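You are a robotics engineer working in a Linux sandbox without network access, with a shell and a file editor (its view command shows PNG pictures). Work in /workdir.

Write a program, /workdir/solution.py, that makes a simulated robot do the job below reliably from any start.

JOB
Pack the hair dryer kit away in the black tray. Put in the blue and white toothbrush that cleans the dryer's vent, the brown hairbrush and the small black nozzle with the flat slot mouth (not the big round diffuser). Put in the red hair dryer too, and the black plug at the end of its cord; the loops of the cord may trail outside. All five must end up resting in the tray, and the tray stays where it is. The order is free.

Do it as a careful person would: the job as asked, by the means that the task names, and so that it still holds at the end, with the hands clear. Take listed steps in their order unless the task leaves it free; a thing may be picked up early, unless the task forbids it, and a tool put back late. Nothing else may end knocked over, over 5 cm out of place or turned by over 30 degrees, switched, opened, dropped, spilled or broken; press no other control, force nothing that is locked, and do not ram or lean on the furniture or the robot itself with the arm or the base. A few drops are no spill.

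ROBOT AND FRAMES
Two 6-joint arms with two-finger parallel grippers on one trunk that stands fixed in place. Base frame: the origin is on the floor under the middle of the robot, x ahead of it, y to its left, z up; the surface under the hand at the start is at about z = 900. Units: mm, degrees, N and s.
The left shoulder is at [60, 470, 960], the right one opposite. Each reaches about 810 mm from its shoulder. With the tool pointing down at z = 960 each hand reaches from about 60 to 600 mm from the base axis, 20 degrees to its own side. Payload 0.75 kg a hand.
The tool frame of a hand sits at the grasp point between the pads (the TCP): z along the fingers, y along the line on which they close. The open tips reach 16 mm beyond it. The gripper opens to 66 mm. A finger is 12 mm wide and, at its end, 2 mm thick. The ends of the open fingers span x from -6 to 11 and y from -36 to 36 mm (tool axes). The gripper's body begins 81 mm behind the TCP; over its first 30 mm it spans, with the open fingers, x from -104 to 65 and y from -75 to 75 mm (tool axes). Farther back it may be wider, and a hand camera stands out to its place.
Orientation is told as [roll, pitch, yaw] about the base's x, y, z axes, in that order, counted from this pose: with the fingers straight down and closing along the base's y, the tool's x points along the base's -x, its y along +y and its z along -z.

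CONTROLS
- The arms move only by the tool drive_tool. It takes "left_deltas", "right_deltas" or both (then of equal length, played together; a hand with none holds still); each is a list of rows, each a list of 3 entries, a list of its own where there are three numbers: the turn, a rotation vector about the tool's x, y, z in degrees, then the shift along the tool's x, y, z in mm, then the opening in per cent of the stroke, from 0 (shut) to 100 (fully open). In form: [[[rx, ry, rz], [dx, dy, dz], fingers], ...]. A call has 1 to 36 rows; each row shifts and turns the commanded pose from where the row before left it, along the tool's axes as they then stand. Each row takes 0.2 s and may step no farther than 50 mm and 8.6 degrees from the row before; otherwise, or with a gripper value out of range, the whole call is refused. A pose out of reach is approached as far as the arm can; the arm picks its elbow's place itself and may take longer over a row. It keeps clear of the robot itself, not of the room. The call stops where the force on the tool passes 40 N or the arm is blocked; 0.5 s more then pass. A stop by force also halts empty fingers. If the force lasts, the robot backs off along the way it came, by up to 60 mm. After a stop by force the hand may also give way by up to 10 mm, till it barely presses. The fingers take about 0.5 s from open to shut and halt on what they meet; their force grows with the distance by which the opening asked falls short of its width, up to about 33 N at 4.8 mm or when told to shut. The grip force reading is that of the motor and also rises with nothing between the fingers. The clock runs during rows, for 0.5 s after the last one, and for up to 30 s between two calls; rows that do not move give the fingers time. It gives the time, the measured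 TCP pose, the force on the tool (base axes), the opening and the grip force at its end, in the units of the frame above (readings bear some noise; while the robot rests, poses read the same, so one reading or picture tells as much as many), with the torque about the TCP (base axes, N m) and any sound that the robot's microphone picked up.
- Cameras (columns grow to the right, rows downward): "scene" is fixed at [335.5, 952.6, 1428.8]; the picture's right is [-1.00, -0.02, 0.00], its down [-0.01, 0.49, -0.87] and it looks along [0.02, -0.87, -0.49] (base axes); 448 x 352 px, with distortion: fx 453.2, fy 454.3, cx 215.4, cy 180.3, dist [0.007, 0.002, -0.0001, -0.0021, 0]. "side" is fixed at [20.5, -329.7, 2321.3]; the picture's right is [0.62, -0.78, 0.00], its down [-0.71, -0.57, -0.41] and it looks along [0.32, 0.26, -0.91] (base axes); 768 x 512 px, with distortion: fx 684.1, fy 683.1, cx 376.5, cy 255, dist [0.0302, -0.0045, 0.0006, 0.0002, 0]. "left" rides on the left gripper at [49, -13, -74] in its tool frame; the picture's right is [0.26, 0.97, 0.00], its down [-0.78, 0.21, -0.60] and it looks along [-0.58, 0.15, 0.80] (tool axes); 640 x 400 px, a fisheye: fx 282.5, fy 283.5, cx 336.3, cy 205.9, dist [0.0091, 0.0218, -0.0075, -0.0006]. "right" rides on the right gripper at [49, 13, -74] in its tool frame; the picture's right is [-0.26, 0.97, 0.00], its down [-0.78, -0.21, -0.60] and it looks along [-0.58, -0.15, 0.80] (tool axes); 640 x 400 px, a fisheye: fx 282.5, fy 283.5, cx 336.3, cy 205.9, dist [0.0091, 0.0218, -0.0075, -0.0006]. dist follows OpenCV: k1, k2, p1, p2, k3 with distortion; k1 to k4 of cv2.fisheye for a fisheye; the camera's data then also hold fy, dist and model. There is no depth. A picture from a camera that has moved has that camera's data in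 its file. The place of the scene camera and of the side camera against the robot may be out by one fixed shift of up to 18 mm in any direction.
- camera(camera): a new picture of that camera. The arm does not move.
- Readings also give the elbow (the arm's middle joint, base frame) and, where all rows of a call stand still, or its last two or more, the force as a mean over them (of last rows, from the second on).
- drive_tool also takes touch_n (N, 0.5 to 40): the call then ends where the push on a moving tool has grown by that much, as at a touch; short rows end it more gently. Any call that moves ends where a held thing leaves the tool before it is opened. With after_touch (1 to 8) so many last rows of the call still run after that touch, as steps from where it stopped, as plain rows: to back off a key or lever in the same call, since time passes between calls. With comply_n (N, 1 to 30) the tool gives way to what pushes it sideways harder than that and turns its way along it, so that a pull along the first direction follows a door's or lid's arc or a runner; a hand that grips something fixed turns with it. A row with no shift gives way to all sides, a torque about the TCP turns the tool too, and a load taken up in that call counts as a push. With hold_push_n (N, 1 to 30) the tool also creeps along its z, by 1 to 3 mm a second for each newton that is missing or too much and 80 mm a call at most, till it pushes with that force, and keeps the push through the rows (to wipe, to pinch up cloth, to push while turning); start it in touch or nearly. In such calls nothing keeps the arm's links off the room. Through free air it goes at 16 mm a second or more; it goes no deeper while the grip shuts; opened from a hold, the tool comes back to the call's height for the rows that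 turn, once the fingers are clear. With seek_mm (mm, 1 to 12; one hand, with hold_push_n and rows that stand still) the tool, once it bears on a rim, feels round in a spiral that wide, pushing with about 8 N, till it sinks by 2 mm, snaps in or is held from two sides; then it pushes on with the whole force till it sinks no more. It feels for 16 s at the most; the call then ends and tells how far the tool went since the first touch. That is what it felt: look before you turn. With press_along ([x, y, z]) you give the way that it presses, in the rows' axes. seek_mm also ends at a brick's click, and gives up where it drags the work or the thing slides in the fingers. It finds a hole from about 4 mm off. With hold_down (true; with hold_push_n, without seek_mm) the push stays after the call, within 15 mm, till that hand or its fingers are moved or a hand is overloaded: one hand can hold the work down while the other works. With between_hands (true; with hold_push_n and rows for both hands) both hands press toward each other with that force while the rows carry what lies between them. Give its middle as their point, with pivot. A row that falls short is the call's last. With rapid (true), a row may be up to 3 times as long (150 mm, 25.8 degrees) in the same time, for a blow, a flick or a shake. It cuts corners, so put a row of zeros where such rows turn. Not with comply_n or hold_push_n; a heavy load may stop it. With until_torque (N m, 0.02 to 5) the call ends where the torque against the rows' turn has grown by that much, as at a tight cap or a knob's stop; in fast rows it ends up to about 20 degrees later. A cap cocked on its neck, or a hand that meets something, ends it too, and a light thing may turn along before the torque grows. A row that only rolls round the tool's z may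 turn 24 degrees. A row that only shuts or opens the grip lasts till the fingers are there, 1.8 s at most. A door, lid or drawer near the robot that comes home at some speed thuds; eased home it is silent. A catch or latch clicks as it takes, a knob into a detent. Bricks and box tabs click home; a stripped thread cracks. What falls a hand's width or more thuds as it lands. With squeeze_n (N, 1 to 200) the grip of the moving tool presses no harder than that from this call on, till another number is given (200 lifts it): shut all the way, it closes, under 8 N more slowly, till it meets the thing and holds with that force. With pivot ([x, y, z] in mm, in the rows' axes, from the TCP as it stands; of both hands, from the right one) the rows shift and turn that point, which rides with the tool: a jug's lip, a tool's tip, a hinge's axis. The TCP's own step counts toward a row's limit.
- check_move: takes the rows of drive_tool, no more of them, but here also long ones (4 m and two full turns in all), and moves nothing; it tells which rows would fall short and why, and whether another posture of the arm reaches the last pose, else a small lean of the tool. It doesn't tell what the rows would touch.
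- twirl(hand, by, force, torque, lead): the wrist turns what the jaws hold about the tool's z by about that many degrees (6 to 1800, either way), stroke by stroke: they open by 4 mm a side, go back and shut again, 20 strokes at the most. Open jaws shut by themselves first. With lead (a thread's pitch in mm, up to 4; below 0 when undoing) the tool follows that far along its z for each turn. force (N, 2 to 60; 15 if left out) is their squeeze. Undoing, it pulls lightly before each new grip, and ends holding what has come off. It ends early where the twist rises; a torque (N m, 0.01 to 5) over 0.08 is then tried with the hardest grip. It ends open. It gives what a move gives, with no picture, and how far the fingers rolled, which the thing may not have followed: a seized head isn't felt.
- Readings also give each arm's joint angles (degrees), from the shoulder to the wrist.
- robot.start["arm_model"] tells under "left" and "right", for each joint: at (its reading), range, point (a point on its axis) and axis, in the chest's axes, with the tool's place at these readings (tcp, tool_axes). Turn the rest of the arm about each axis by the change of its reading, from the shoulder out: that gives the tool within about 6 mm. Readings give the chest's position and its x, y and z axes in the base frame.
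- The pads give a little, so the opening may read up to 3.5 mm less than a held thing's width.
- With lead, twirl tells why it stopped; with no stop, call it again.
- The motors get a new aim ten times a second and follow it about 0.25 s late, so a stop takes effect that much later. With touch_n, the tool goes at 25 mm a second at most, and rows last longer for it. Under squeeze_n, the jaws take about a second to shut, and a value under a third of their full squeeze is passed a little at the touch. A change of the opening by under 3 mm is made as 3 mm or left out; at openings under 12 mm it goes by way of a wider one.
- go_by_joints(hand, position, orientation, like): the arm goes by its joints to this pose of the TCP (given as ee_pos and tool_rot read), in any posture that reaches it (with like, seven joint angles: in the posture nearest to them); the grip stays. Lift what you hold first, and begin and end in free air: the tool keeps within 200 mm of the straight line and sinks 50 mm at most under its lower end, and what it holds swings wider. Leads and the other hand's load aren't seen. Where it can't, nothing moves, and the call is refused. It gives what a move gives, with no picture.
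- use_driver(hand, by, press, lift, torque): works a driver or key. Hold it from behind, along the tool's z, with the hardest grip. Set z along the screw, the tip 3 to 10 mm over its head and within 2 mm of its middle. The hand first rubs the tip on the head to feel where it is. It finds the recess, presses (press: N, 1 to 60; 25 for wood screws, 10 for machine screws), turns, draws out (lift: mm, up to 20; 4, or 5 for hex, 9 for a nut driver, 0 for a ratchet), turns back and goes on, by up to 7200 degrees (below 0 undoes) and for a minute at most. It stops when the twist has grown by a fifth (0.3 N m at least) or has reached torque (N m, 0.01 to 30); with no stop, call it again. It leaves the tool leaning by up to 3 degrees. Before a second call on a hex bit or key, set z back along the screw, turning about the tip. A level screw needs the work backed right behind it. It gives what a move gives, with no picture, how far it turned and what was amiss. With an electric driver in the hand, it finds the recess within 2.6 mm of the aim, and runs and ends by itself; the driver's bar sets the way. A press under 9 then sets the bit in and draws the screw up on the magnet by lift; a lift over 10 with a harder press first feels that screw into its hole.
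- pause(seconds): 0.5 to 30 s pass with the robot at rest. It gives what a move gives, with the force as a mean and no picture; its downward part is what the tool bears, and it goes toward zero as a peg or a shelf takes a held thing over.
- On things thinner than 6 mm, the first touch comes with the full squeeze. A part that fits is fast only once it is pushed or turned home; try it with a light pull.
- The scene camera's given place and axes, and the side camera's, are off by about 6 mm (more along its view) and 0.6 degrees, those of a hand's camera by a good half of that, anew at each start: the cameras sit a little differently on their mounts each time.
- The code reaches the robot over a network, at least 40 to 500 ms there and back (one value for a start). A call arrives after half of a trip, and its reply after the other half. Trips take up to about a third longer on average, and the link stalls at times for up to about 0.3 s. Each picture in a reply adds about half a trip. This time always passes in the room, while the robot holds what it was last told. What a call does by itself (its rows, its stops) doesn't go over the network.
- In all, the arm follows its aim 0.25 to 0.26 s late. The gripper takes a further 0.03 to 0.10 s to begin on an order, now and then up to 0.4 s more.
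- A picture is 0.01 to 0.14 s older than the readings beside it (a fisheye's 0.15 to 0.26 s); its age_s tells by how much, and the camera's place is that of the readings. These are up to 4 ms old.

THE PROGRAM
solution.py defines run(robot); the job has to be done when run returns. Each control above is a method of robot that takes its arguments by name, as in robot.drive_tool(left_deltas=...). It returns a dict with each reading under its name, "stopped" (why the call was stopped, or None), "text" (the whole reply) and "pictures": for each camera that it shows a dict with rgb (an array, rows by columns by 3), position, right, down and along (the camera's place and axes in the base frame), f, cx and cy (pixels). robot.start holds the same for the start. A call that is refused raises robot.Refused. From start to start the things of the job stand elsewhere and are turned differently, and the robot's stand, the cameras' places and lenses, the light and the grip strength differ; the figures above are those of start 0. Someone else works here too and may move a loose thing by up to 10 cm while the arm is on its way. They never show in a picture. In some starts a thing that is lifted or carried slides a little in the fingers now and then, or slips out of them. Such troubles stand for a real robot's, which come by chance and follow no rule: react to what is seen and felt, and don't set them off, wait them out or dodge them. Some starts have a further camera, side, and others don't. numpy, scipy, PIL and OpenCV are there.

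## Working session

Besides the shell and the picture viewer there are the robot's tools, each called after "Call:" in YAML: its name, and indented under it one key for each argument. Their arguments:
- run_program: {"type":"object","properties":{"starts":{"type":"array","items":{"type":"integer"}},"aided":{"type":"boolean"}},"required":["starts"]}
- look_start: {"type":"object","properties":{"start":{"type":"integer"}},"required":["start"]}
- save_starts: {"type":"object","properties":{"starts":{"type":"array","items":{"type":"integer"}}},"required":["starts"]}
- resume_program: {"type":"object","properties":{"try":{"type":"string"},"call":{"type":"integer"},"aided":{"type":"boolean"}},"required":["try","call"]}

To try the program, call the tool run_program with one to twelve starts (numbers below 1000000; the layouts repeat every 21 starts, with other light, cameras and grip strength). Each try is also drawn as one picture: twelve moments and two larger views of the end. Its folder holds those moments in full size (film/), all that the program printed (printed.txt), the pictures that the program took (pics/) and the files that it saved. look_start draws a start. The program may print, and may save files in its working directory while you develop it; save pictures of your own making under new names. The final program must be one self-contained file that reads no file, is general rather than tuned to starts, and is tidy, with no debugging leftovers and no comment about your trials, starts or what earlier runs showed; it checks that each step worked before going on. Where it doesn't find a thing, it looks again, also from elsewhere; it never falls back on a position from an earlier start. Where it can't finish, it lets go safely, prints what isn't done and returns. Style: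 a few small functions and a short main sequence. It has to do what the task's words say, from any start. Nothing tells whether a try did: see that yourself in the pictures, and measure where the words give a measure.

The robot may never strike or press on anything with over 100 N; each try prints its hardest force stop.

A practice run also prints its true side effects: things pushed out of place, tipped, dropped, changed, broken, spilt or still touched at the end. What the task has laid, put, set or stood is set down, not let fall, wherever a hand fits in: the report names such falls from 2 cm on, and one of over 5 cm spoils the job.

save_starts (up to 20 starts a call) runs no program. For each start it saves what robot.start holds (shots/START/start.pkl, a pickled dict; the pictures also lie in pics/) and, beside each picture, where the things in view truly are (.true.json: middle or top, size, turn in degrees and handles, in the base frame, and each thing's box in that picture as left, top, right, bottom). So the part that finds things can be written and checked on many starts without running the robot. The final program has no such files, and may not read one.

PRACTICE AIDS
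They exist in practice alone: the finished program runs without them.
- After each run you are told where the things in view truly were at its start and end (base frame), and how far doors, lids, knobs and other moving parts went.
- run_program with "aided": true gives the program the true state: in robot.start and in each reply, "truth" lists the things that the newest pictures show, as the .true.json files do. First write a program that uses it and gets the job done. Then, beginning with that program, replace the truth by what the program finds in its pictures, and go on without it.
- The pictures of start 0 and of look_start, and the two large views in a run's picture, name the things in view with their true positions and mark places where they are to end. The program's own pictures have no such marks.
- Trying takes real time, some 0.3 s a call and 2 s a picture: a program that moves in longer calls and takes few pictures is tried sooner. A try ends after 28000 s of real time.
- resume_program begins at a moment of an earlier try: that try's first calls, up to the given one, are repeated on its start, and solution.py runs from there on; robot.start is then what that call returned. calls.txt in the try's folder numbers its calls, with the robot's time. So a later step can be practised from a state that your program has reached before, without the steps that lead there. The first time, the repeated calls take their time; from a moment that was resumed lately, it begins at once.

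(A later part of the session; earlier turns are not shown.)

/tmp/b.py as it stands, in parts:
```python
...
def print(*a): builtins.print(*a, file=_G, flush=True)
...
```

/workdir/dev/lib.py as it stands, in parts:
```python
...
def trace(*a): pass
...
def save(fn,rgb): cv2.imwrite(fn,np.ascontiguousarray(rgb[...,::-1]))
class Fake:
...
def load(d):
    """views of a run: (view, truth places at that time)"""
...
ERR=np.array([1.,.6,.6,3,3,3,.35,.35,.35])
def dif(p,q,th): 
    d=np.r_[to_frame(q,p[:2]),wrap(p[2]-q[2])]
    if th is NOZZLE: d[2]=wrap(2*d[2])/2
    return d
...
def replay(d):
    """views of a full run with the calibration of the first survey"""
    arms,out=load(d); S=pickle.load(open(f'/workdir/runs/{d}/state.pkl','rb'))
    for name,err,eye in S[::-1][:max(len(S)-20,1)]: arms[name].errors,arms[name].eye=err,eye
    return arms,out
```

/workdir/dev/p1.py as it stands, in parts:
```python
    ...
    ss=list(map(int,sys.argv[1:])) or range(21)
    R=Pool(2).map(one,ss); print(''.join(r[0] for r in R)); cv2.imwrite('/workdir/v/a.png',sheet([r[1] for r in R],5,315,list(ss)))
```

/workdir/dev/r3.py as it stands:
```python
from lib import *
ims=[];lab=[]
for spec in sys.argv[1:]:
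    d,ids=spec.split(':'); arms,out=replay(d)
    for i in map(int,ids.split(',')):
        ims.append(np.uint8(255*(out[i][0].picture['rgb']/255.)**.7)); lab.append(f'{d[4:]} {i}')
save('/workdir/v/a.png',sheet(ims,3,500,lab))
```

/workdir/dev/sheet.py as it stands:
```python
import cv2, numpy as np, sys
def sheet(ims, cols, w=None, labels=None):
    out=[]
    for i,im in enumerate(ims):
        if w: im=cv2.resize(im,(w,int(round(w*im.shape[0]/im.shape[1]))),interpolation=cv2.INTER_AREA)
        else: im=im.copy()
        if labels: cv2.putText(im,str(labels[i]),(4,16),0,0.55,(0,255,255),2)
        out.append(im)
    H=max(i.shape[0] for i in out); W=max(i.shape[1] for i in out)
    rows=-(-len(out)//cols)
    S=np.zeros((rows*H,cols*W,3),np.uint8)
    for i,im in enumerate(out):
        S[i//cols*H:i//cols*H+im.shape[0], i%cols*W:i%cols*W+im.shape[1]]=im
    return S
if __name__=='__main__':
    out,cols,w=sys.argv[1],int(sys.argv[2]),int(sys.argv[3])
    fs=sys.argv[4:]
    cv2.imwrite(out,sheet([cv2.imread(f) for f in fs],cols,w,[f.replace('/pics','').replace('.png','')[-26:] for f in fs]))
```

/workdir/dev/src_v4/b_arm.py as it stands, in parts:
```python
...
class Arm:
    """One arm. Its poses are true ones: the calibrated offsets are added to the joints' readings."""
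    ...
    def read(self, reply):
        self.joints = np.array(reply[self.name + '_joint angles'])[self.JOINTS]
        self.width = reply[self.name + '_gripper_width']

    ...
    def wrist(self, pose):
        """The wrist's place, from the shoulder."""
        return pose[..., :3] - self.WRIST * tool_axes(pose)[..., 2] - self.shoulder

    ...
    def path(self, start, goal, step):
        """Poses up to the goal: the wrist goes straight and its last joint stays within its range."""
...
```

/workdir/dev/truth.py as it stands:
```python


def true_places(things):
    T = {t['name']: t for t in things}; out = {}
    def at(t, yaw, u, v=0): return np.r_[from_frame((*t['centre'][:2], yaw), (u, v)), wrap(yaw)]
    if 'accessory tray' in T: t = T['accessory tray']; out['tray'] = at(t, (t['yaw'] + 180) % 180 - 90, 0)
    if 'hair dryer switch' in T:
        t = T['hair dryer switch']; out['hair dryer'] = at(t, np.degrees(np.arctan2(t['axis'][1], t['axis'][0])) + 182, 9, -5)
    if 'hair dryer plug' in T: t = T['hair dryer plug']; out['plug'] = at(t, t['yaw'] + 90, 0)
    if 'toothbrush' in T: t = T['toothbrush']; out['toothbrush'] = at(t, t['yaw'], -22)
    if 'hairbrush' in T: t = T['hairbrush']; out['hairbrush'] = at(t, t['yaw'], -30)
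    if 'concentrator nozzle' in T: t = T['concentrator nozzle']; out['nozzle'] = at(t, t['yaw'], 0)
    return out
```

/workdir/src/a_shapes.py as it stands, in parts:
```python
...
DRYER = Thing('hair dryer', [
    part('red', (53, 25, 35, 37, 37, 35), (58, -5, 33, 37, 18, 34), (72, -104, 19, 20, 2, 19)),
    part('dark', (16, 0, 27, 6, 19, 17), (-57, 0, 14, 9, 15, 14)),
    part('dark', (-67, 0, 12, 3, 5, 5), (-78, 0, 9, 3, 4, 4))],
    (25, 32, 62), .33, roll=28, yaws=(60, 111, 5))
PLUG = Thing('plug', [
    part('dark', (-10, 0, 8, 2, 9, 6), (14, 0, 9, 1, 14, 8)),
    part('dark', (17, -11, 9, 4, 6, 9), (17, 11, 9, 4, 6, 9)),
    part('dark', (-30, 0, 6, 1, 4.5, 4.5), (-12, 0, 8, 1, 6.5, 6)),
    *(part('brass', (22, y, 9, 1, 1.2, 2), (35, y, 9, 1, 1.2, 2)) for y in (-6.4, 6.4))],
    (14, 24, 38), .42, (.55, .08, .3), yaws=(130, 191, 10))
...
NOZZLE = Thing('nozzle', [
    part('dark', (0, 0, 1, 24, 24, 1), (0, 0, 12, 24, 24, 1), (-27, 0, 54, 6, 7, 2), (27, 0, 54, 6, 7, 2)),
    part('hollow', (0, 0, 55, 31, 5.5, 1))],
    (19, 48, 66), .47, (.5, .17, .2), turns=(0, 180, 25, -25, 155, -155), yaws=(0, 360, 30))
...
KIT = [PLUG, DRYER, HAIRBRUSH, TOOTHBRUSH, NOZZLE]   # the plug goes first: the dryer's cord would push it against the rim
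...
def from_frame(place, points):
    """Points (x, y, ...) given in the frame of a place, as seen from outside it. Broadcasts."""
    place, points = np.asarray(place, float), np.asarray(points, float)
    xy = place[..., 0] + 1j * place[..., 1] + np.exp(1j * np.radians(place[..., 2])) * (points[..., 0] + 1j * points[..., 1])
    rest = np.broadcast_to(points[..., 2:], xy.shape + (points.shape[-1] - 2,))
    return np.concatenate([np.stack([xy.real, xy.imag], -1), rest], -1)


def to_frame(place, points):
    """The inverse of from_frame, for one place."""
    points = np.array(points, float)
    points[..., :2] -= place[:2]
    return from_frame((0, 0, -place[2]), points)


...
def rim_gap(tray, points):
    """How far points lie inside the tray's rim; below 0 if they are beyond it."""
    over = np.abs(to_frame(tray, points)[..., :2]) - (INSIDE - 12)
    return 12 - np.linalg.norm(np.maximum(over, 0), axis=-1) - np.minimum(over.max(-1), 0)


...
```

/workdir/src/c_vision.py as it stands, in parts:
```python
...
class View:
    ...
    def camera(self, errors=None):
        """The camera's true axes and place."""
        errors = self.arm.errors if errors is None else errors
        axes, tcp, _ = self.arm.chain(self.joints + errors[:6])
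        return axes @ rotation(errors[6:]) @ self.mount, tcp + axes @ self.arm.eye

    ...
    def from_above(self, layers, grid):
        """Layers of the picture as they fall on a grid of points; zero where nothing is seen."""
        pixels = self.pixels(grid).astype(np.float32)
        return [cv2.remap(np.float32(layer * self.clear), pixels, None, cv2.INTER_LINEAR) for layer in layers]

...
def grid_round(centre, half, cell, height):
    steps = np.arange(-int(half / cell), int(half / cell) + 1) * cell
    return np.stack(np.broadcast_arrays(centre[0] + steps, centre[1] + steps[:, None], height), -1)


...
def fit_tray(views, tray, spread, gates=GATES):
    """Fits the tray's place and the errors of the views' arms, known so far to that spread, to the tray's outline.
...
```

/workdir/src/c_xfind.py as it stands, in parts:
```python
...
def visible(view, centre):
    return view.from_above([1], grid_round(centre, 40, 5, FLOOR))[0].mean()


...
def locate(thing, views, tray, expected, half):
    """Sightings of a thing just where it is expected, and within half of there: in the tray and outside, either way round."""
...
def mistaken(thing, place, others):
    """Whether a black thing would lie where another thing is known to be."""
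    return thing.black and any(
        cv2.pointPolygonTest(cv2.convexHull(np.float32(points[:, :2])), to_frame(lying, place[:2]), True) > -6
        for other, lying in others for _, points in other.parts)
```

```bash
cd /workdir/dev; grep -n "look\|PLAN\|TROUBLE" ../runs/014_start94/trace.txt | sed -n 1,60p | cut -c1-150; echo; tail -60 ../runs/014_start88/trace.txt | cut -c1-170; cat ../runs/014_start88/printed.txt
```

```text
7:PLAN plug right 13.8 grasp [  0.   18.3 180.   20.    4. ] goal [424.6   2.9 190.6] [-100.   -80.   190.6]
8:   look 20 call 67 right [ 397.   -99.4 1017.6    3.9   19.6    2.8]
10:   look 21 call 70 right [409.4 -92.9 978.3   1.9  20.1   4. ]
26:   look 22 call 89 right [ 386.8  -10.2 1027.2   11.3   20.2    3.7]
27:   look 23 call 92 right [ 309.3  -32.2 1113.7    9.6   20.3    0.3]
28:   look 24 call 95 right [ 375.3  -63.4 1089.4   75.3   12.2   -0.1]
29:   look 25 call 98 right [ 383.6  -72.7 1079.4  129.8   -0.1   -9.4]
30:   look 26 call 101 right [ 460.   -71.8 1086.8   30.    24.9    0.5]
32:   look 27 call 105 left [ 403.5   32.9 1015.4  -52.2    9.5    1.1]
34:PLAN hair dryer right 27.5 grasp [ 0.  33.5  0.  40.  24. ] goal [513.5   2.2  60.4] [-10.  -80.   60.4]
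35:   look 28 call 109 right [ 610.7 -301.3 1017.   -62.4   39.9   22.7]
37:   look 29 call 112 right [ 644.4 -331.7  980.7  -62.5   39.7   24.4]
60:   look 30 call 138 right [ 507.   -89.5 1024.    59.3   39.1   24.9]
61:   look 31 call 141 right [ 314.   -29.5 1109.4    9.9   20.7   -0.5]
62:   look 32 call 144 right [ 371.7  -64.3 1092.5   74.9   12.2    0.2]
63:   look 33 call 147 right [ 383.1  -71.9 1075.5  130.    -0.2   -9.4]
64:   look 34 call 150 right [ 462.6  -71.5 1086.9   29.9   25.1    0.3]
67:   look 35 call 153 right [ 400.2  -29.9 1029.6   52.6   10.3   -0.4]
69:PLAN hair dryer left 22.0 grasp [  0.   32.8   0.  -10.  -28. ] goal [523.5  42.4  60.4] [  0.  -40.   60.4]
70:   look 36 call 157 left [ 489.    55.1 1017.3   55.9   -8.9  -27.6]
72:   look 37 call 160 left [494.5  35.4 991.6  57.7 -10.1 -27.6]
87:   look 38 call 178 left [ 493.1   82.9 1022.9   60.7   -9.9  -28. ]
88:   look 39 call 181 left [ 352.4   99.5 1116.1  -10.1   21.3   -0.5]
89:   look 40 call 184 left [ 445.9  141.5 1089.8  -75.1   11.8   -0.5]
90:   look 41 call 187 left [ 443.   162.1 1077.8 -129.6   -0.2    9.9]
91:   look 42 call 190 left [ 482.6  211.1 1089.5  -30.4   25.3   -0.4]
94:   look 43 call 194 right [ 403.9  -29.6 1015.8   52.3    9.    -0.9]
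96:PLAN hairbrush left 20.3 grasp [  0.   21.1 180.   25.    0. ] goal [590.3 173.7 180.8] [ 70.   90.  180.8]
97:   look 44 call 198 left [ 390.5  446.8 1023.5 -131.6   24.9   -0.3]
99:TROUBLE the hairbrush is not where it was
100:   look 45 call 201 left [ 246.7  379.4 1172.1   -0.2    6.1    0.3]
101:   look 46 call 204 left [ 299.   381.  1167.    -0.1   27.4    0.2]
102:   look 47 call 207 left [ 450.2  368.8 1119.9    0.4   31.9   -0.3]
103:   look 48 call 210 left [ 403.   260.7 1120.7   89.7    0.3   -0.1]
104:   look 49 call 213 left [ 328.2  150.6 1114.2   -9.9   14.6    0.8]
105:   look 50 call 217 right [ 249.2 -378.4 1169.8   -0.6    5.2   -0.6]
106:   look 51 call 220 right [ 299.4 -379.8 1170.4    0.4   28.     0.2]
107:   look 52 call 223 right [ 451.5 -368.8 1117.7    0.1   31.5   -0.1]
108:   look 53 call 226 right [ 403.5 -261.3 1120.4  -90.2    0.3    0.2]
109:   look 54 call 229 right [ 326.5 -150.  1114.8   10.1   14.7   -0.8]
110:   look 55 call 232 right [ 311.4  -26.4 1113.4    9.7   20.3    0. ]
111:   look 56 call 235 right [ 372.5  -66.7 1090.5   75.1   12.1    0.1]
112:   look 57 call 238 right [ 384.6  -72.3 1077.4  130.    -0.    -9.8]
113:   look 58 call 241 right [ 460.6  -71.9 1090.6   30.3   24.8    0.2]
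114:   look 59 call 244 right [ 370.2  -67.4 1090.2  -50.2    0.5   10.5]
115:   look 60 call 248 left [ 350.6   99.  1106.    -9.7   19.4    1. ]
116:   look 61 call 251 left [ 445.1  136.3 1088.7  -75.1   12.2   -0.1]
117:   look 62 call 254 left [ 439.4  160.3 1078.2 -129.9    0.1    9.7]
118:   look 63 call 257 left [ 478.3  209.  1090.7  -30.2   25.    -0.2]
119:   look 64 call 260 left [ 440.3  133.2 1092.    49.8    0.3  -10.4]
122:PLAN hairbrush left 21.5 grasp [  0.  23. 180.  25.  -4.] goal [601.7 173.4 180.5] [ 80.   90.  180.5]
123:   look 65 call 264 left [ 391.6  437.1 1022.2 -133.8   26.3   -3.9]
125:TROUBLE the hairbrush is not where it was
126:   look 66 call 267 left [ 246.5  380.4 1171.3    0.     6.6    0.5]
127:   look 67 call 270 left [ 301.4  377.6 1167.3   -0.    27.6   -0.4]
128:   look 68 call 273 left [ 451.   371.7 1121.3    0.    31.7    0.2]
129:   look 69 call 276 left [ 401.2  260.3 1120.9   89.9    0.1   -0.3]
130:   look 70 call 279 left [ 327.6  149.6 1115.    -9.7   14.7    0.6]
131:   look 71 call 283 right [ 245.5 -381.1 1170.4   -0.3    5.4   -0.4]
132:   look 72 call 286 right [ 304.8 -380.7 1167.8   -0.2   28.    -0.2]

   bring [522.9 497.6 959.7] [-0.8  2.1  1.3 -0.2  0.   0. ] 27.0
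   bring [532.  442.6 959.7] [-0.8 -1.1 -0.5  0.1 -0.4 -0. ] 27.0
   bring [541.4 390.1 959.7] [-0.1 -0.8  0.2 -0.1 -0.3 -0.1] 27.0
   bring [550.5 340.1 959.7] [1.4 0.9 3.  0.  0.3 0.7] 27.0
   bring [559.  292.5 959.7] [-0.6  0.6  1.4  0.1 -0.1  0.1] 27.0
   bring [566.3 247.1 959.7] [-1.1 -0.2  0.4 -0.  -0.  -0.1] 27.0
   bring [572.1 203.7 959.7] [-1.1  1.  -0.5 -0.1 -0.3  0.6] 27.0
   bring [576.  161.9 959.7] [ 0.5 -0.5 -0.1  0.1  0.1 -0.2] 27.0
   bring [576.  161.9 948.7] [   1.5   -1.6   -1.  -359.9    0.2   -0.1] 27.0
   bring [576.  161.9 938.7] [  -1.     0.6   -2.8 -360.4   -0.4    0.5] 27.0
   bring [576.  161.9 932.7] [  -0.6   -0.2    2.  -359.9   -0.2   -0.2] 27.0
   bring [576.  161.9 928.7] [   0.6   -0.2    2.  -360.2    0.3   -0. ] 27.0
   look 48 call 245 left [ 545.2  181.3 1028.8  -18.9   20.4   -4. ]
   look 49 call 248 left [ 396.2   93.3 1110.7  -10.    20.1    0.1]
   look 50 call 251 left [ 455.6  154.  1091.2  -75.2   12.7    0.2]
   look 51 call 254 left [ 473.4  164.1 1077.1 -129.9    0.1    9.4]
   look 52 call 257 left [ 526.6  205.3 1087.9  -30.    24.8   -0.1]
   tray [567.2  74.5   1.1] 881 TRUE [569.  75.   1.]
   note hair dryer [528.  27.  49.] TRUE [537.  27.  57.] | 0.39 [528.  27.  49.] 0.37 [538.  22.  58.] 0.09 [602. -65. -54.]
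   note hairbrush [598. 153. -19.] TRUE [608. 151. -19.] | 0.78 [598. 153. -19.] 0.77 [597. 153. -18.] 0.58 [500. 199. -16.]
   look 53 call 261 right [ 414.7  -37.2 1017.3   50.9    9.1   -0.8]
   note plug [430.  -9. 178.] TRUE [429.  -9. 179.] | 0.50 [430.  -9. 178.] 0.48 [430.  -8. 178.] 0.21 [474. -85. 112.]
PLAN toothbrush left 7.7 grasp [  0.   17.3 180.    5.    4. ] goal [447.2  72.2 111.1] [-120.     0.   111.1]
   look 54 call 265 left [ 545.3  286.9 1024.7 -153.9    4.8    3.5]
   note toothbrush [547. 266.  26.] TRUE [555. 270.  27.] | 0.71 [547. 266.  26.] 0.71 [547. 266.  26.] 0.70 [ 534.  260. -154.]
   look 55 call 268 left [ 551.3  272.5  979.7 -153.6    5.2    4.1]
   note toothbrush [546. 266.  26.] TRUE [555. 270.  27.] | 0.76 [ 534.  260. -152.] 0.73 [546. 266.  26.] 0.73 [546. 266.  26.]
   take 32 [  -1.2   -1.4   -4.1 -360.     0.2   -0.6]
   take 18 [  -0.1   -1.     0.9 -360.2    0.2    0.1]
   take 7 [  -0.8    0.5   -3.3 -360.1   -0.1    0. ]
   take 0 [  -1.2    1.5    3.1 -360.1    0.1   -0.1]
   width 13.3
   height 36.0 2
   bring [546.3 267.7 935.4] [ 0.3 -0.9 -0.5 -0.2  0.2 -0.3] 13.3
   bring [546.3 267.7 956.4] [ 0.3  1.  -0.2  0.1  0.1 -0.2] 14.8
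   bring [530.1 232.1 956.4] [ 1.   0.1 -1.5  0.1 -0.1  0.1] 13.3
   bring [514.2 197.8 956.4] [-0.4  0.6  1.7  0.  -0.3  0.2] 13.3
   bring [498.3 164.7 956.4] [ 0.6 -0.5  5.1  0.3  0.   0.3] 13.3
   bring [482.  132.8 956.4] [ 2.3 -1.   0.3 -0.2  0.1  0.7] 13.3
   bring [465.1 102.1 956.4] [-3.4  0.4 -0.6 -0.1 -0.5 -0.3] 13.3
   bring [447.2  72.2 956.4] [ 0.7  0.9  0.8  0.2 -0.2  0.1] 13.3
   bring [447.2  72.2 945.4] [   0.8   -0.6   -0.4 -359.8   -0.1    0.1] 13.3
   bring [447.2  72.2 935.4] [  -1.2   -0.9   -3.1 -360.3   -0.    -0.1] 13.3
   bring [447.2  72.2 929.4] [   1.1    0.4    2.5 -360.     0.2   -0.1] 13.3
   bring [447.2  72.2 925.4] [   0.5    0.1    0.4 -360.     0.1    0.2] 13.3
   look 56 call 291 left [ 435.7   81.  1025.7  -68.7    4.3    3.9]
   look 57 call 294 left [ 395.5   96.6 1115.3   -9.8   20.5   -0.5]
   look 58 call 297 left [ 456.1  153.6 1093.5  -75.1   12.6    0.2]
   look 59 call 300 left [ 475.1  163.1 1078.5 -130.2    0.2    9.7]
   look 60 call 303 left [ 526.9  206.2 1088.   -29.8   24.5   -0.2]
   tray [567.4  74.4   1. ] 976 TRUE [569.  75.   1.]
   note hair dryer [528.  27.  49.] TRUE [537.  27.  57.] | 0.36 [538.  23.  60.] 0.34 [528.  27.  49.] 0.29 [364. -40.  36.]
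   note hairbrush [598. 153. -19.] TRUE [608. 151. -19.] | 0.72 [598. 153. -19.] 0.71 [598. 152. -18.] 0.44 [500. 199. -16.]
   note toothbrush [449.  72. 111.] TRUE [448.  80. 111.] | 0.84 [449.  72. 111.] 0.84 [449.  72. 110.] 0.70 [454.  59. -70.]
   look 61 call 307 right [ 410.7  -37.  1019.    50.9    9.3   -0.6]
   note plug [430.  -9. 178.] TRUE [429.  -9. 179.] | 0.51 [430. -12. 172.] 0.50 [430.  -9. 178.] 0.22 [475. -84. 112.]
PLAN nozzle left 1.3 grasp [  0.  19. 180.   0.   0.] goal [476.2 142.8 151. ] [-90.  70. 151.]
   look 62 call 312 left [ 418.2  277.3 1023.1 -179.4   -0.    -0.8]
   note nozzle [462. 126. -68.] TRUE [510. 316.  -6.] | 0.48 [462. 126. -68.] 0.35 [450. 166. -72.] 0.14 [460. 226.   0.]
TROUBLE the nozzle is not where it was
Trying again: the left arm stopped: stopped in row 3 (left hand): the force on the tool passed its limit at 40 N (the readings are from after the stop); the commanded pose is now the measured one.
Trying again: the nozzle is not where it was.
Done: all five things lie in the tray.
```

```bash
cd /workdir/dev; python r3.py 014_start94:44,38,39,40 014_start88:62,46; cp ../v/a.png ../v/b.png; sed -n 1,200p ../runs/014_start88/trace.txt | sed -n 68,100p | cut -c1-200
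```

```text
   look 35 call 155 left [ 415.9   40.6 1019.2  -50.4    9.     0.5]
   note plug [428. -12. 172.] TRUE [428. -10. 174.] | 0.47 [428. -12. 172.] 0.24 [ 481.  -91. -152.] 0.21 [ 430.    4. -180.]
PLAN hair dryer left 29.0 grasp [  0.   34.1 180.   15.   28. ] goal [536.2  44.5  66. ] [-30. -30.  66.]
   look 36 call 158 left [ 504.8   48.4 1019.1 -126.2   14.8   27.3]
   note hair dryer [529.  -9.  60.] TRUE [528.  -4.  58.] | 0.43 [529.  -9.  60.] 0.43 [529.  -8.  60.] 0.21 [551. -50.  78.]
   look 37 call 161 left [ 510.4   20.3  998.2 -120.    15.1   28.7]
   note hair dryer [530. -11.  60.] TRUE [528.  -4.  58.] | 0.38 [530. -11.  60.] 0.38 [530. -11.  60.] 0.21 [ 478.   48. -134.]
   take 32 [   0.1   -1.6   -0.7 -359.8    0.1   -0.6]
   take 18 [   2.2   -0.8    1.4 -360.3   -0.2    0. ]
   take 7 [   1.6   -0.8    4.8 -359.9    0.2    1. ]
   take 0 [  -3.3    2.7   -3.6 -360.     0.1   -0.7]
   width 34.0
   height 32.0 2
   bring [526.9  -9.  947.8] [-1.  -0.4 -8.1  0.1 -0.4 -0.7] 32.6
   bring [526.9  -9.  964.8] [-0.1 -0.3  0.8 -0.   0.3 -0.3] 32.2
TROUBLE the left arm stopped: stopped in row 3 (left hand): the force on the tool passed its limit at 40 N (the readings are from after the stop); the commanded pose is now the measured one
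PLAN hair dryer right 34.0 grasp [  0.  30.   0.  40. -16.] goal [536.4  34.5  61. ] [-30. -40.  61.]
   look 38 call 177 right [ 468.7  -61.2 1018.4   60.3   38.7  -16.1]
   note hair dryer [537.   7.  46.] TRUE [536.  -0.  52.] | 0.63 [537.   7.  46.] 0.51 [532.  -3.  50.] 0.24 [590. -53.  80.]
   look 39 call 180 right [498.3 -14.1 979.9  45.9  40.1 -16. ]
   note hair dryer [540.  -0.  50.] TRUE [536.  -0.  52.] | 0.52 [540.  -0.  50.] 0.51 [540.  -1.  50.] 0.25 [ 580.   36. -146.]
   take 32 [ 0.5  0.5  1.6 -0.2  0.2  0.1]
   take 18 [-1.3  0.9 -0.5  0.5 -0.3 -0.1]
   take 7 [ 0.8  0.5  0.8 -0.2  0.1 -0. ]
   take 0 [ 0.5 -1.  -1.1  0.2 -0.1  0. ]
   width 33.3
   height 32.0 2
   bring [540.9  -0.6 947.7] [ -2.6  -2.9 -12.   -0.1  -1.6   0.1] 33.3
   bring [540.9  -0.6 964.7] [-0.9  0.8 -2.3  0.1 -0.1  0. ] 32.9
   bring [536.4  34.5 964.7] [ 0.8 -3.2  6.7 -0.2  0.3 -0.1] 32.9
   bring [536.4  34.5 953.7] [ 0.1  2.4 -3.   0.3 -0.2 -0.2] 32.9
   bring [536.4  34.5 943.7] [ 0.9  1.2 -1.3  0.1 -0.1  0.1] 32.9
   bring [536.4  34.5 937.7] [-0.6  0.4 -1.   0.1 -0.  -0. ] 32.9
```

View /workdir/v/b.png

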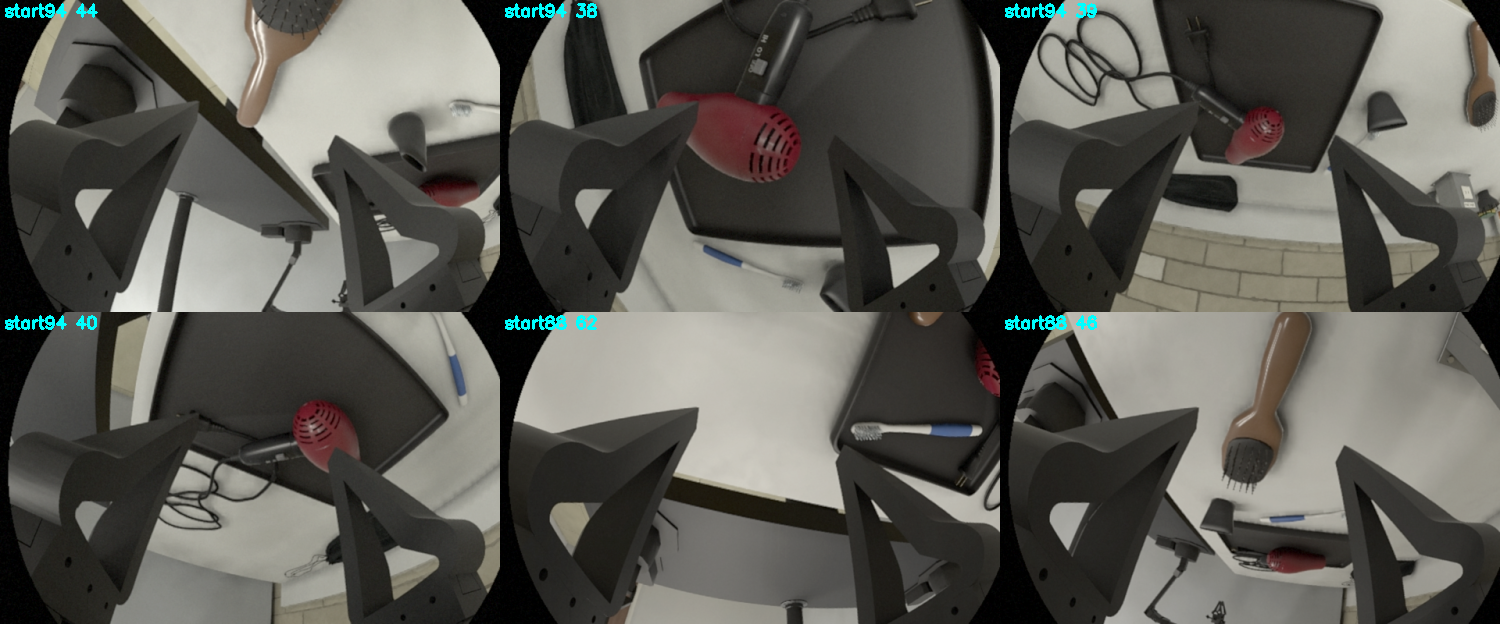

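```bash
cd /workdir/dev; cat k4.py k5.py s1.py; cat > st.py <<'E'
"""force stops and force readings against stretch"""
from lib import *
import os
rows=[]
for d in sorted(sum([glob.glob('/workdir/runs/'+g) for g in sys.argv[1:]],[])):
    if not os.path.exists(d+'/log.pkl'): continue
    L=pickle.load(open(d+'/log.pkl','rb')); st=L[0][-1]; arms={n:Arm(Fake(st),n) for n in('left','right')}
    for i,(name,kw,r) in enumerate(L[1:],1):
        if name!='drive_tool': continue
        n='left' if 'left_deltas' in kw else 'right'; a=arms[n]; a.read(r); s=np.linalg.norm(a.wrist(a.pose)); f=np.array(r[n+'_wrist_force'])
        rows.append((s,np.linalg.norm(f),a.width<55 and kw[n+'_deltas'][-1][2]==0))
        if r['stopped']: print(d[-12:],i,n,'stretch %.0f'%s,a.pose,a.joints,f,r['stopped'][:60])
rows=np.array(rows)
for lo in range(480,610,10):
    m=(rows[:,0]>=lo)&(rows[:,0]<lo+10)
    if m.any(): print(lo,m.sum(),np.percentile(rows[m,1],[50,90,100]),'holding',np.percentile(rows[m&(rows[:,2]>0),1],[50,90,100]) if (m&(rows[:,2]>0)).any() else '')
E
python st.py '01[1-4]*'
```

```text
"""follow on windows of logged views: true and false scores"""
from lib import *
from multiprocessing import Pool
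import os
name=sys.argv[1]; th={t.name:t for t in KIT}[name]
exec(os.environ.get('X',''))
def one(d):
    arms,out=replay(d); rng=np.random.default_rng(0); rows=[]
    tray0=fit_tray([v for v,P in out[:20]],out[0][1]['tray'],ERR/1e3)[0]; off=tray0-out[0][1]['tray']; c0=out[0][1]['tray']
    def conv(p): return np.r_[from_frame(tray0,to_frame(c0,p[:2])),p[2]+off[2]]
    i=20; groups=[]
    while i<len(out)-4:
        z=[out[k][0].arm.chain(out[k][0].joints)[1][2] for k in range(i,i+5)]
        if z[0]<1060 and min(z[1:])>1060 and len({out[k][0].arm for k in range(i,i+5)})==1: groups.append(range(i,i+5)); i+=5
        else: i+=1
    for g in groups[:int(os.environ.get('N',8))]:
        P=out[g[0]][1]; P=out[g[-1]][1]; tray=conv(P['tray']); t=conv(P[name]); views=[out[k][0] for k in g]
        if rim_gap(tray,t[:2])<-50: continue
        exp=t+rng.uniform(-1,1,3)*[40,40,40]
        S=[s for s in locate(th,views,tray,exp,90) if not mistaken(th,s.place,[(o,conv(P[o.name])) for o in KIT if o is not th and (th is PLUG or o is not PLUG)])]
        ok=lambda s: np.linalg.norm(dif(s.place,t,th)[:2])<12 and abs(dif(s.place,t,th)[2])<(25 if th is not NOZZLE else 91)
        T=max([s for s in S if ok(s)],default=None,key=first); F=max([s for s in S if not ok(s)],default=None,key=first)
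        rows.append(f"{d[4:]} {g[0]:3d} {'in ' if rim_gap(tray,t[:2])>0 else 'out'} {to_frame(tray,t).round()} T {T.score if T else 0:.2f} {dif(T.place,t,th).round() if T else ''} F {F.score if F else 0:.2f} {dif(F.place,t,th).round() if F else ''} {'BAD' if not T or F and F.score>T.score else ''}".replace('. ',' ').replace('.]',']').replace('  ',' '))
    return rows
if __name__=='__main__':
    ds=[os.path.basename(p) for a in sys.argv[2:] for p in sorted(glob.glob('/workdir/runs/'+a))]
    for r in Pool(2).map(one,ds): print('\n'.join(r))
"""follow on single close views: true and false scores"""
from lib import *
from multiprocessing import Pool
import os
name=sys.argv[1]; th={t.name:t for t in KIT}[name]
exec(os.environ.get('X',''))
def one(d):
    arms,out=replay(d); rng=np.random.default_rng(0); rows=[]
    tray0=fit_tray([v for v,P in out[:20]],out[0][1]['tray'],ERR/1e3)[0]; off=tray0-out[0][1]['tray']; c0=out[0][1]['tray']
    def conv(p): return np.r_[from_frame(tray0,to_frame(c0,p[:2])),p[2]+off[2]]
    C=[]
    for i,(v,P) in enumerate(out):
        tray=conv(P['tray']); t=conv(P[name]); e=v.camera()[1]-np.r_[t[:2],910]
        if np.linalg.norm(e)<float(os.environ.get('D',270)) and e[2]>150 and e[2]>1.1*np.linalg.norm(e[:2]) and visible(v,t)>.9 and (rim_gap(tray,t[:2])>0)==(os.environ.get('IN','1')=='1'): C.append((i,v,P,tray,t,e))
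    n=int(os.environ.get('N',8))
    for i,v,P,tray,t,e in C[::max(1,len(C)//n)][:n]:
        exp=t+rng.uniform(-1,1,3)*[40,40,40]
        S=[s for s in locate(th,[v],tray,exp,90) if not mistaken(th,s.place,[(o,conv(P[o.name])) for o in KIT if o is not th and (th is PLUG or o is not PLUG)])]
        ok=lambda s: np.linalg.norm(dif(s.place,t,th)[:2])<12 and abs(dif(s.place,t,th)[2])<(25 if th is not NOZZLE else 91)
        T=max([s for s in S if ok(s)],default=None,key=first); F=max([s for s in S if not ok(s)],default=None,key=first)
        rows.append((T.score if T else 0,F.score if F else 0,dif(T.place,t,th) if T else np.full(3,np.nan),f"{d[9:]} {i:3d} {e.round()} T {T.score if T else 0:.2f} {dif(T.place,t,th).round() if T else ''} F {F.score if F else 0:.2f} {dif(F.place,t,th).round() if F else ''} {'BAD' if not T or F and F.score>T.score else ''}".replace('. ',' ').replace('.]',']').replace('  ',' ')))
    return rows
if __name__=='__main__':
    ds=[os.path.basename(p) for a in sys.argv[2:] for p in sorted(glob.glob('/workdir/runs/'+a))]
    R=[x for r in Pool(2).map(one,ds) for x in r]
    if not os.environ.get('Q'): print('\n'.join(r[-1] for r in R))
    T,F=np.array([r[:2] for r in R]).T; E=np.array([r[2] for r in R])
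    print(len(R),'bad',(T<=F).sum(),'T',np.percentile(T,[0,10,50])*100,'F',np.percentile(F,[50,90,100])*100,'margin',np.percentile(T-F,[0,10,50])*100,'err',np.nanmean(E,0),np.nanstd(E,0))
from lib import *
from multiprocessing import Pool
CAL=pickle.load(open('cal.pkl','rb'))
def one(d):
    if d in CAL:
        arms,V=load(d); t,C=CAL[d]
        for n,a in arms.items(): a.errors,a.eye=C[n]
        vs=[v for v,_ in V if v.arm.name=='left'][:8]+[v for v,_ in V if v.arm.name=='right'][:6]
    else:
        arms,V=replay(d); vs=[v for v,_ in V[:20]]; t,n=fit_tray(vs,V[0][1]['tray'],ERR/1e3)
    P=V[0][1]; txt=''
    for th in KIT:
        if th.name.split()[-1] not in sys.argv[2:]: continue
        S=sorted(search(th,vs,t,[(o,P[o.name]) for o in KIT if o is not th]),key=rank)
        ok=[s for s in S if np.linalg.norm(s.place[:2]-P[th.name][:2])<35 and abs(dif(s.place,P[th.name],th)[2])<40]
        bad=[s for s in S if not any(s is o for o in ok)]
        txt+=f'{th.name:10s} {d[-3:]} '+' '.join(f'{s.score:.2f} {dif(s.place,P[th.name],th)}' for s in ok[:1])+'  FALSE '+' '.join(f'{s.score:.2f} {s.place}' for s in bad[:2])+'\n'
    return txt
if __name__=='__main__':
    ds=sorted(x[14:] for x in glob.glob('/workdir/runs/'+sys.argv[1]))
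    print(''.join(sorted(''.join(Pool(2).map(one,ds,1)).splitlines(True))))
/012_start51 385 left stretch 483 [519.8 327.6 965.5   0.5   9.6  -9.5] [14.5 17.7 85.4  7.2 65.3 13.4] [ 5.1 -1.   3.6] stopped in row 7 (left hand): the held thing left the tool; 
/014_start86 118 right stretch 583 [ 626.1 -404.   947.6  -66.4   26.6   -2.8] [ 15.7  46.7  42.6 -26.7  89.6  81.3] [-23.9  -5.8  -7.8] stopped in row 5 (right hand): the force on the tool passed 
/014_start88 169 left stretch 595 [ 527.4   -6.9  957.1 -117.4   14.5   26.5] [ 43.5  51.7  32.4   7.5  66.9 -78.5] [-27.2  25.7 -10.7] stopped in row 4 (left hand): the force on the tool passed i
/014_start88 171 left stretch 592 [ 523.9   -3.2  954.1 -117.9   14.3   25.8] [ 43.4  50.3  35.4   7.8  66.1 -79.2] [-5.6  5.9  1.2] stopped in row 3 (left hand): the force on the tool passed i
480 106 [16.4 19.1 22.6] holding [16.1 19.  22.6]
490 125 [15.8 20.4 23. ] holding [11.3 20.3 23. ]
500 109 [17.4 21.4 24.7] holding [13.9 21.7 24.7]
510 235 [ 9.8 21.2 25.3] holding [18.6 23.9 25.3]
520 137 [18.8 23.  26.5] holding [16.6 23.7 26.5]
530 224 [20.1 24.8 28.7] holding [20.1 25.5 27.7]
540 276 [20.1 27.3 29.6] holding [12.9 27.3 29.6]
550 450 [18.5 28.3 34. ] holding [11.7 29.9 34. ]
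560 423 [21.3 30.  35.2] holding [17.2 30.8 35.2]
570 661 [24.9 31.  37.7] holding [22.7 34.3 37.7]
580 164 [27.4 34.6 37.5] holding [30.3 36.5 37.5]
590 12 [31.4 38.6 38.9] holding [30.7 38.9 38.9]
```

```bash
cd /workdir/dev; cat > k6.py <<'E'
"""replay of the follow calls of logged runs: true and false scores"""
from lib import *
from multiprocessing import Pool
import os,re
names=sys.argv[1].split(','); TH={t.name.split()[-1]:t for t in KIT}
exec(os.environ.get('X',''))
def calls(d):
    run=[]; group=single=None; insurvey=True; out=[]; kind=None
    for l in open(f'/workdir/runs/{d}/trace.txt'):
        w=l.split()
        if w[0]=='look': run.append(int(w[1])); insurvey=False; continue
        if w[0]=='survey': insurvey=True; run=[]
        if w[0]=='PLAN': kind='aim'
        if w[0]=='tray' and run: group=run[-5:]; run=[]; kind='insp'
        if w[0]=='note' and not insurvey:
            n=w[2] if w[1]=='hair' else w[1]
            if run: out.append((n,'aim' if kind=='aim' else 'peek',run[-2:] if kind!='aim' else run[-1:]))
            elif group: out.append((n,'insp',group))
        run=[]
    return out
def one(d):
    arms,out=replay(d); rng=np.random.default_rng(0); rows=[]
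    tray0=fit_tray([v for v,P in out[:20]],out[0][1]['tray'],ERR/1e3)[0]; off=tray0-out[0][1]['tray']; c0=out[0][1]['tray']
    def conv(p): return np.r_[from_frame(tray0,to_frame(c0,p[:2])),p[2]+off[2]]
    for n,kind,ids in calls(d):
        if n not in names or kind not in os.environ.get('K','aim insp peek'): continue
        th=TH[n]; P=out[ids[-1]][1]; tray=conv(P['tray']); t=conv(P[th.name]); views=[out[k][0] for k in ids]
        exp=t+rng.uniform(-1,1,3)*[6,6,6]
        S=[s for s in locate(th,views,tray,exp,100) if not mistaken(th,s.place,[(o,conv(P[o.name])) for o in KIT if o is not th and (th is PLUG or o is not PLUG)])]
        ok=lambda s: np.linalg.norm(dif(s.place,t,th)[:2])<(16 if th is DRYER else 12) and abs(dif(s.place,t,th)[2])<(25 if th is not NOZZLE else 91)
        T=max([s for s in S if ok(s)],default=None,key=first); F=max([s for s in S if not ok(s)],default=None,key=first)
        rows.append((n,kind+(' in' if rim_gap(tray,t[:2])>0 else ' out'),T.score if T else 0,F.score if F else 0,dif(T.place,t,th) if T else np.full(3,np.nan),
            f"{n} {kind} {d[9:]} {ids[0]:3d} T {T.score if T else 0:.2f} {dif(T.place,t,th).round() if T else ''} F {F.score if F else 0:.2f} {dif(F.place,t,th).round() if F else ''}".replace('. ',' ').replace('.]',']').replace('  ',' ')))
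    return rows
if __name__=='__main__':
    ds=[os.path.basename(p) for a in sys.argv[2:] for p in sorted(glob.glob('/workdir/runs/'+a))]
    R=[x for r in Pool(2).map(one,ds,1) for x in r]
    for key in sorted({r[:2] for r in R}):
        Q=[r for r in R if r[:2]==key]; T,F=np.array([r[2:4] for r in Q]).T; E=np.array([r[4] for r in Q])
        print(*key,len(Q),'bad',(T<=F).sum(),'T',np.percentile(T,[0,10,50]).round(2)*100,'F',np.percentile(F,[50,90,100]).round(2)*100,'margin',np.percentile(T-F,[0,10,50]).round(2)*100,'err',np.nanmean(E,0),np.nanstd(E,0))
        for r in sorted(Q,key=lambda r:r[2]-r[3])[:int(os.environ.get('W',0))]: print('    ',r[-1])
E
export OMP_NUM_THREADS=1; time W=2 python k6.py dryer,hairbrush,toothbrush,nozzle,plug '01[34]*'
```

```text
dryer aim in 20 bad 0 T [36. 40. 44.] F [18. 23. 45.] margin [ 1. 17. 25.] err [-0.9 -2.2  0.6] [2.3 2.4 2.2]
     dryer aim 71 98 T 0.46 [-0 0 -1] F 0.45 [ -2 18 -19]
     dryer aim 71 89 T 0.36 [-3 -6 3] F 0.20 [ 31 71 169]
dryer aim out 26 bad 1 T [ 0. 42. 56.] F [22. 26. 68.] margin [-68.  18.  35.] err [ 8.  3. -2.] [4.  1.4 2.1]
     dryer aim 71 27 T 0.00 F 0.68 [17 3 -3]
     dryer aim 92 28 T 0.68 [15 4 -3] F 0.68 [16 3 -2]
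dryer insp in 55 bad 0 T [32. 37. 52.] F [12. 23. 29.] margin [ 7. 23. 39.] err [-1.4 -1.8 -0. ] [2.8 2.8 2.2]
     dryer insp 88 56 T 0.36 [-2 -4 3] F 0.29 [-148 104 -21]
     dryer insp 94 110 T 0.32 [-4 -4 3] F 0.23 [ 31 -178 103]
dryer insp out 1 bad 0 T [59. 59. 59.] F [22. 22. 22.] margin [37. 37. 37.] err [ 5.4  3.  -3.7] [0. 0. 0.]
     dryer insp 86 30 T 0.59 [ 5 3 -4] F 0.22 [-31  9 168]
hairbrush aim out 30 bad 0 T [30. 33. 68.] F [27. 32. 34.] margin [ 7. 11. 43.] err [-5.5 -0.8 -0.2] [3.1 1.8 0.5]
     hairbrush aim 74 62 T 0.30 [-2 0 -1] F 0.23 [ -1 -1 164]
     hairbrush aim 94 65 T 0.31 [-3 1 -1] F 0.23 [-30 -10 177]
hairbrush insp in 32 bad 0 T [49. 57. 71.] F [36. 51. 65.] margin [ 7. 20. 32.] err [-6.4  0.2 -0. ] [2.2 1.1 0.9]
     hairbrush insp 66 54 T 0.72 [-5 0 -2] F 0.65 [-100  4 -18]
     hairbrush insp 104 38 T 0.60 [-6 1 -0] F 0.51 [-109  25  -4]
nozzle aim out 25 bad 1 T [ 5. 70. 85.] F [19. 49. 52.] margin [-4. 27. 67.] err [-0.1  0.1 -0.4] [3.6 1.2 2.4]
     nozzle aim 88 62 T 0.05 [-8 -3 10] F 0.09 [-30 57  2]
     nozzle aim 72 108 T 0.68 [11 1 -1] F 0.52 [-94 68 -19]
nozzle insp in 6 bad 0 T [48. 48. 51.] F [11. 20. 25.] margin [24. 30. 42.] err [0.5 0.4 0.2] [1.  0.9 0.9]
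     nozzle insp 63 73 T 0.49 [ 1 1 -1] F 0.25 [-78 36 13]
     nozzle insp 74 99 T 0.52 [0 1 1] F 0.15 [-72 -22 61]
nozzle peek in 6 bad 0 T [57. 58. 60.] F [10. 18. 19.] margin [41. 41. 48.] err [1.  0.3 0.1] [1.7 2.  1. ]
     nozzle peek 94 123 T 0.59 [ 2 2 -1] F 0.18 [-27 65 -3]
     nozzle peek 92 95 T 0.60 [-2 1 0] F 0.19 [-45 -60 -58]
plug aim in 19 bad 0 T [24. 35. 50.] F [23. 32. 34.] margin [ 1. 12. 27.] err [-2.1  0.8 -1.7] [2.2 2.4 4.8]
     plug aim 72 36 T 0.24 [-4 -2 4] F 0.23 [  8  29 -155]
     plug aim 63 49 T 0.31 [-4 5 -8] F 0.21 [ 1 18 -18]
plug aim out 33 bad 0 T [68. 76. 81.] F [58. 63. 68.] margin [14. 20. 28.] err [-0.9  0.3 -0.1] [1.5 1.  1. ]
     plug aim 67 28 T 0.76 [ 0 0 -1] F 0.62 [ 58 -2 177]
     plug aim 71 21 T 0.77 [-2 1 -1] F 0.59 [ 55  1 -177]
plug insp in 34 bad 2 T [23. 29. 40.] F [19. 31. 56.] margin [-3.  7. 18.] err [-2.1  1.3 -1.2] [1.8 1.7 2.9]
     plug insp 71 99 T 0.23 [-3 2 -1] F 0.26 [-47 -92 -41]
     plug insp 74 99 T 0.49 [-2 0 0] F 0.50 [ 56 -2 174]
plug insp out 9 bad 2 T [71. 78. 85.] F [73. 81. 86.] margin [-9. -3. 17.] err [-2.5 -0.1  0.5] [0.3 0.6 1.4]
     plug insp 67 78 T 0.71 [-3 0 2] F 0.80 [ 56  4 -174]
     plug insp 67 85 T 0.85 [-2 1 1] F 0.86 [ 56  1 -180]
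plug peek in 34 bad 1 T [42. 47. 54.] F [22. 35. 57.] margin [-2. 16. 31.] err [-1.9  0.8 -1.2] [0.8 1.2 2.5]
     plug peek 94 43 T 0.56 [-1 1 -2] F 0.57 [ 57  -1 -180]
     plug peek 94 35 T 0.53 [-2 -1 0] F 0.48 [ 57 -2 178]
toothbrush aim in 2 bad 0 T [80. 80. 81.] F [71. 71. 71.] margin [10. 10. 10.] err [ 0.8  0.3 -0.2] [0.7 0.2 0. ]
     toothbrush aim 92 81 T 0.80 [ 2 0 -0] F 0.70 [-13  1 178]
     toothbrush aim 92 80 T 0.82 [ 0 0 -0] F 0.71 [-14  1 180]
toothbrush aim out 24 bad 2 T [67. 69. 72.] F [67. 70. 76.] margin [-3.  2.  7.] err [-5.8  0.6 -0.1] [1.7 1.  1. ]
     toothbrush aim 88 55 T 0.73 [-10  1 -1] F 0.76 [ -24  2 -179]
     toothbrush aim 66 52 T 0.68 [-9 -2 0] F 0.70 [ -23  -2 -180]
toothbrush insp in 25 bad 0 T [73. 81. 88.] F [72. 77. 83.] margin [ 9. 11. 17.] err [-4.3  0.4  0.1] [2.4 0.7 0.5]
     toothbrush insp 71 113 T 0.92 [-3 1 -0] F 0.83 [-22  1 180]
     toothbrush insp 92 74 T 0.73 [-2 -1 -0] F 0.64 [ -18  -1 -178]
toothbrush insp out 10 bad 4 T [29. 30. 62.] F [63. 66. 67.] margin [-3. -2.  0.] err [-3.8  1.   1. ] [1.3 0.4 0.9]
     toothbrush insp 71 56 T 0.64 [-6 1 2] F 0.67 [ -18  1 -178]
     toothbrush insp 71 22 T 0.64 [-4 2 2] F 0.66 [ -19  1 -178]
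real	5m46.322s
user	10m27.408s
sys	0m8.656s
```

```bash
cd /workdir/dev; cat > r7.py <<'E'
from lib import *
from multiprocessing import Pool
import os
def one(d):
    arms,out=replay(d); ims=[]
    best=sorted(range(20),key=lambda i:-visible(out[i][0],out[i][1]['toothbrush'])/np.sum((out[i][0].camera()[1]-np.r_[out[i][1]['toothbrush'][:2],900])**2))[0]
    v,P=out[best]; t=P['toothbrush']; g=grid_round((0,0),130,.8,908)[110:-110]; g=from_frame(t,g+[20,0,0])
    L=v.light; med=cv2.medianBlur(np.uint8(np.clip(L*200,0,255)),21)/200
    top=cv2.morphologyEx(L,cv2.MORPH_TOPHAT,np.ones((17,17)))
    a=np.stack(v.from_above(list(np.moveaxis(v.picture['rgb'],2,0)),g),-1)
    b,c=v.from_above([(L-med)*4+.5,top*6],g)
    gr=lambda x: np.uint8(255*np.clip(x,0,1))[...,None].repeat(3,2)
    return np.vstack([np.uint8(a),gr(b),gr(c)])
ds=[os.path.basename(p) for a in sys.argv[1:] for p in sorted(glob.glob('/workdir/runs/'+a))]
save('/workdir/v/a.png',sheet(Pool(2).map(one,ds),4,None,ds))
E
export OMP_NUM_THREADS=1; python r7.py '01[34]*'
```

```text
(no output)
```

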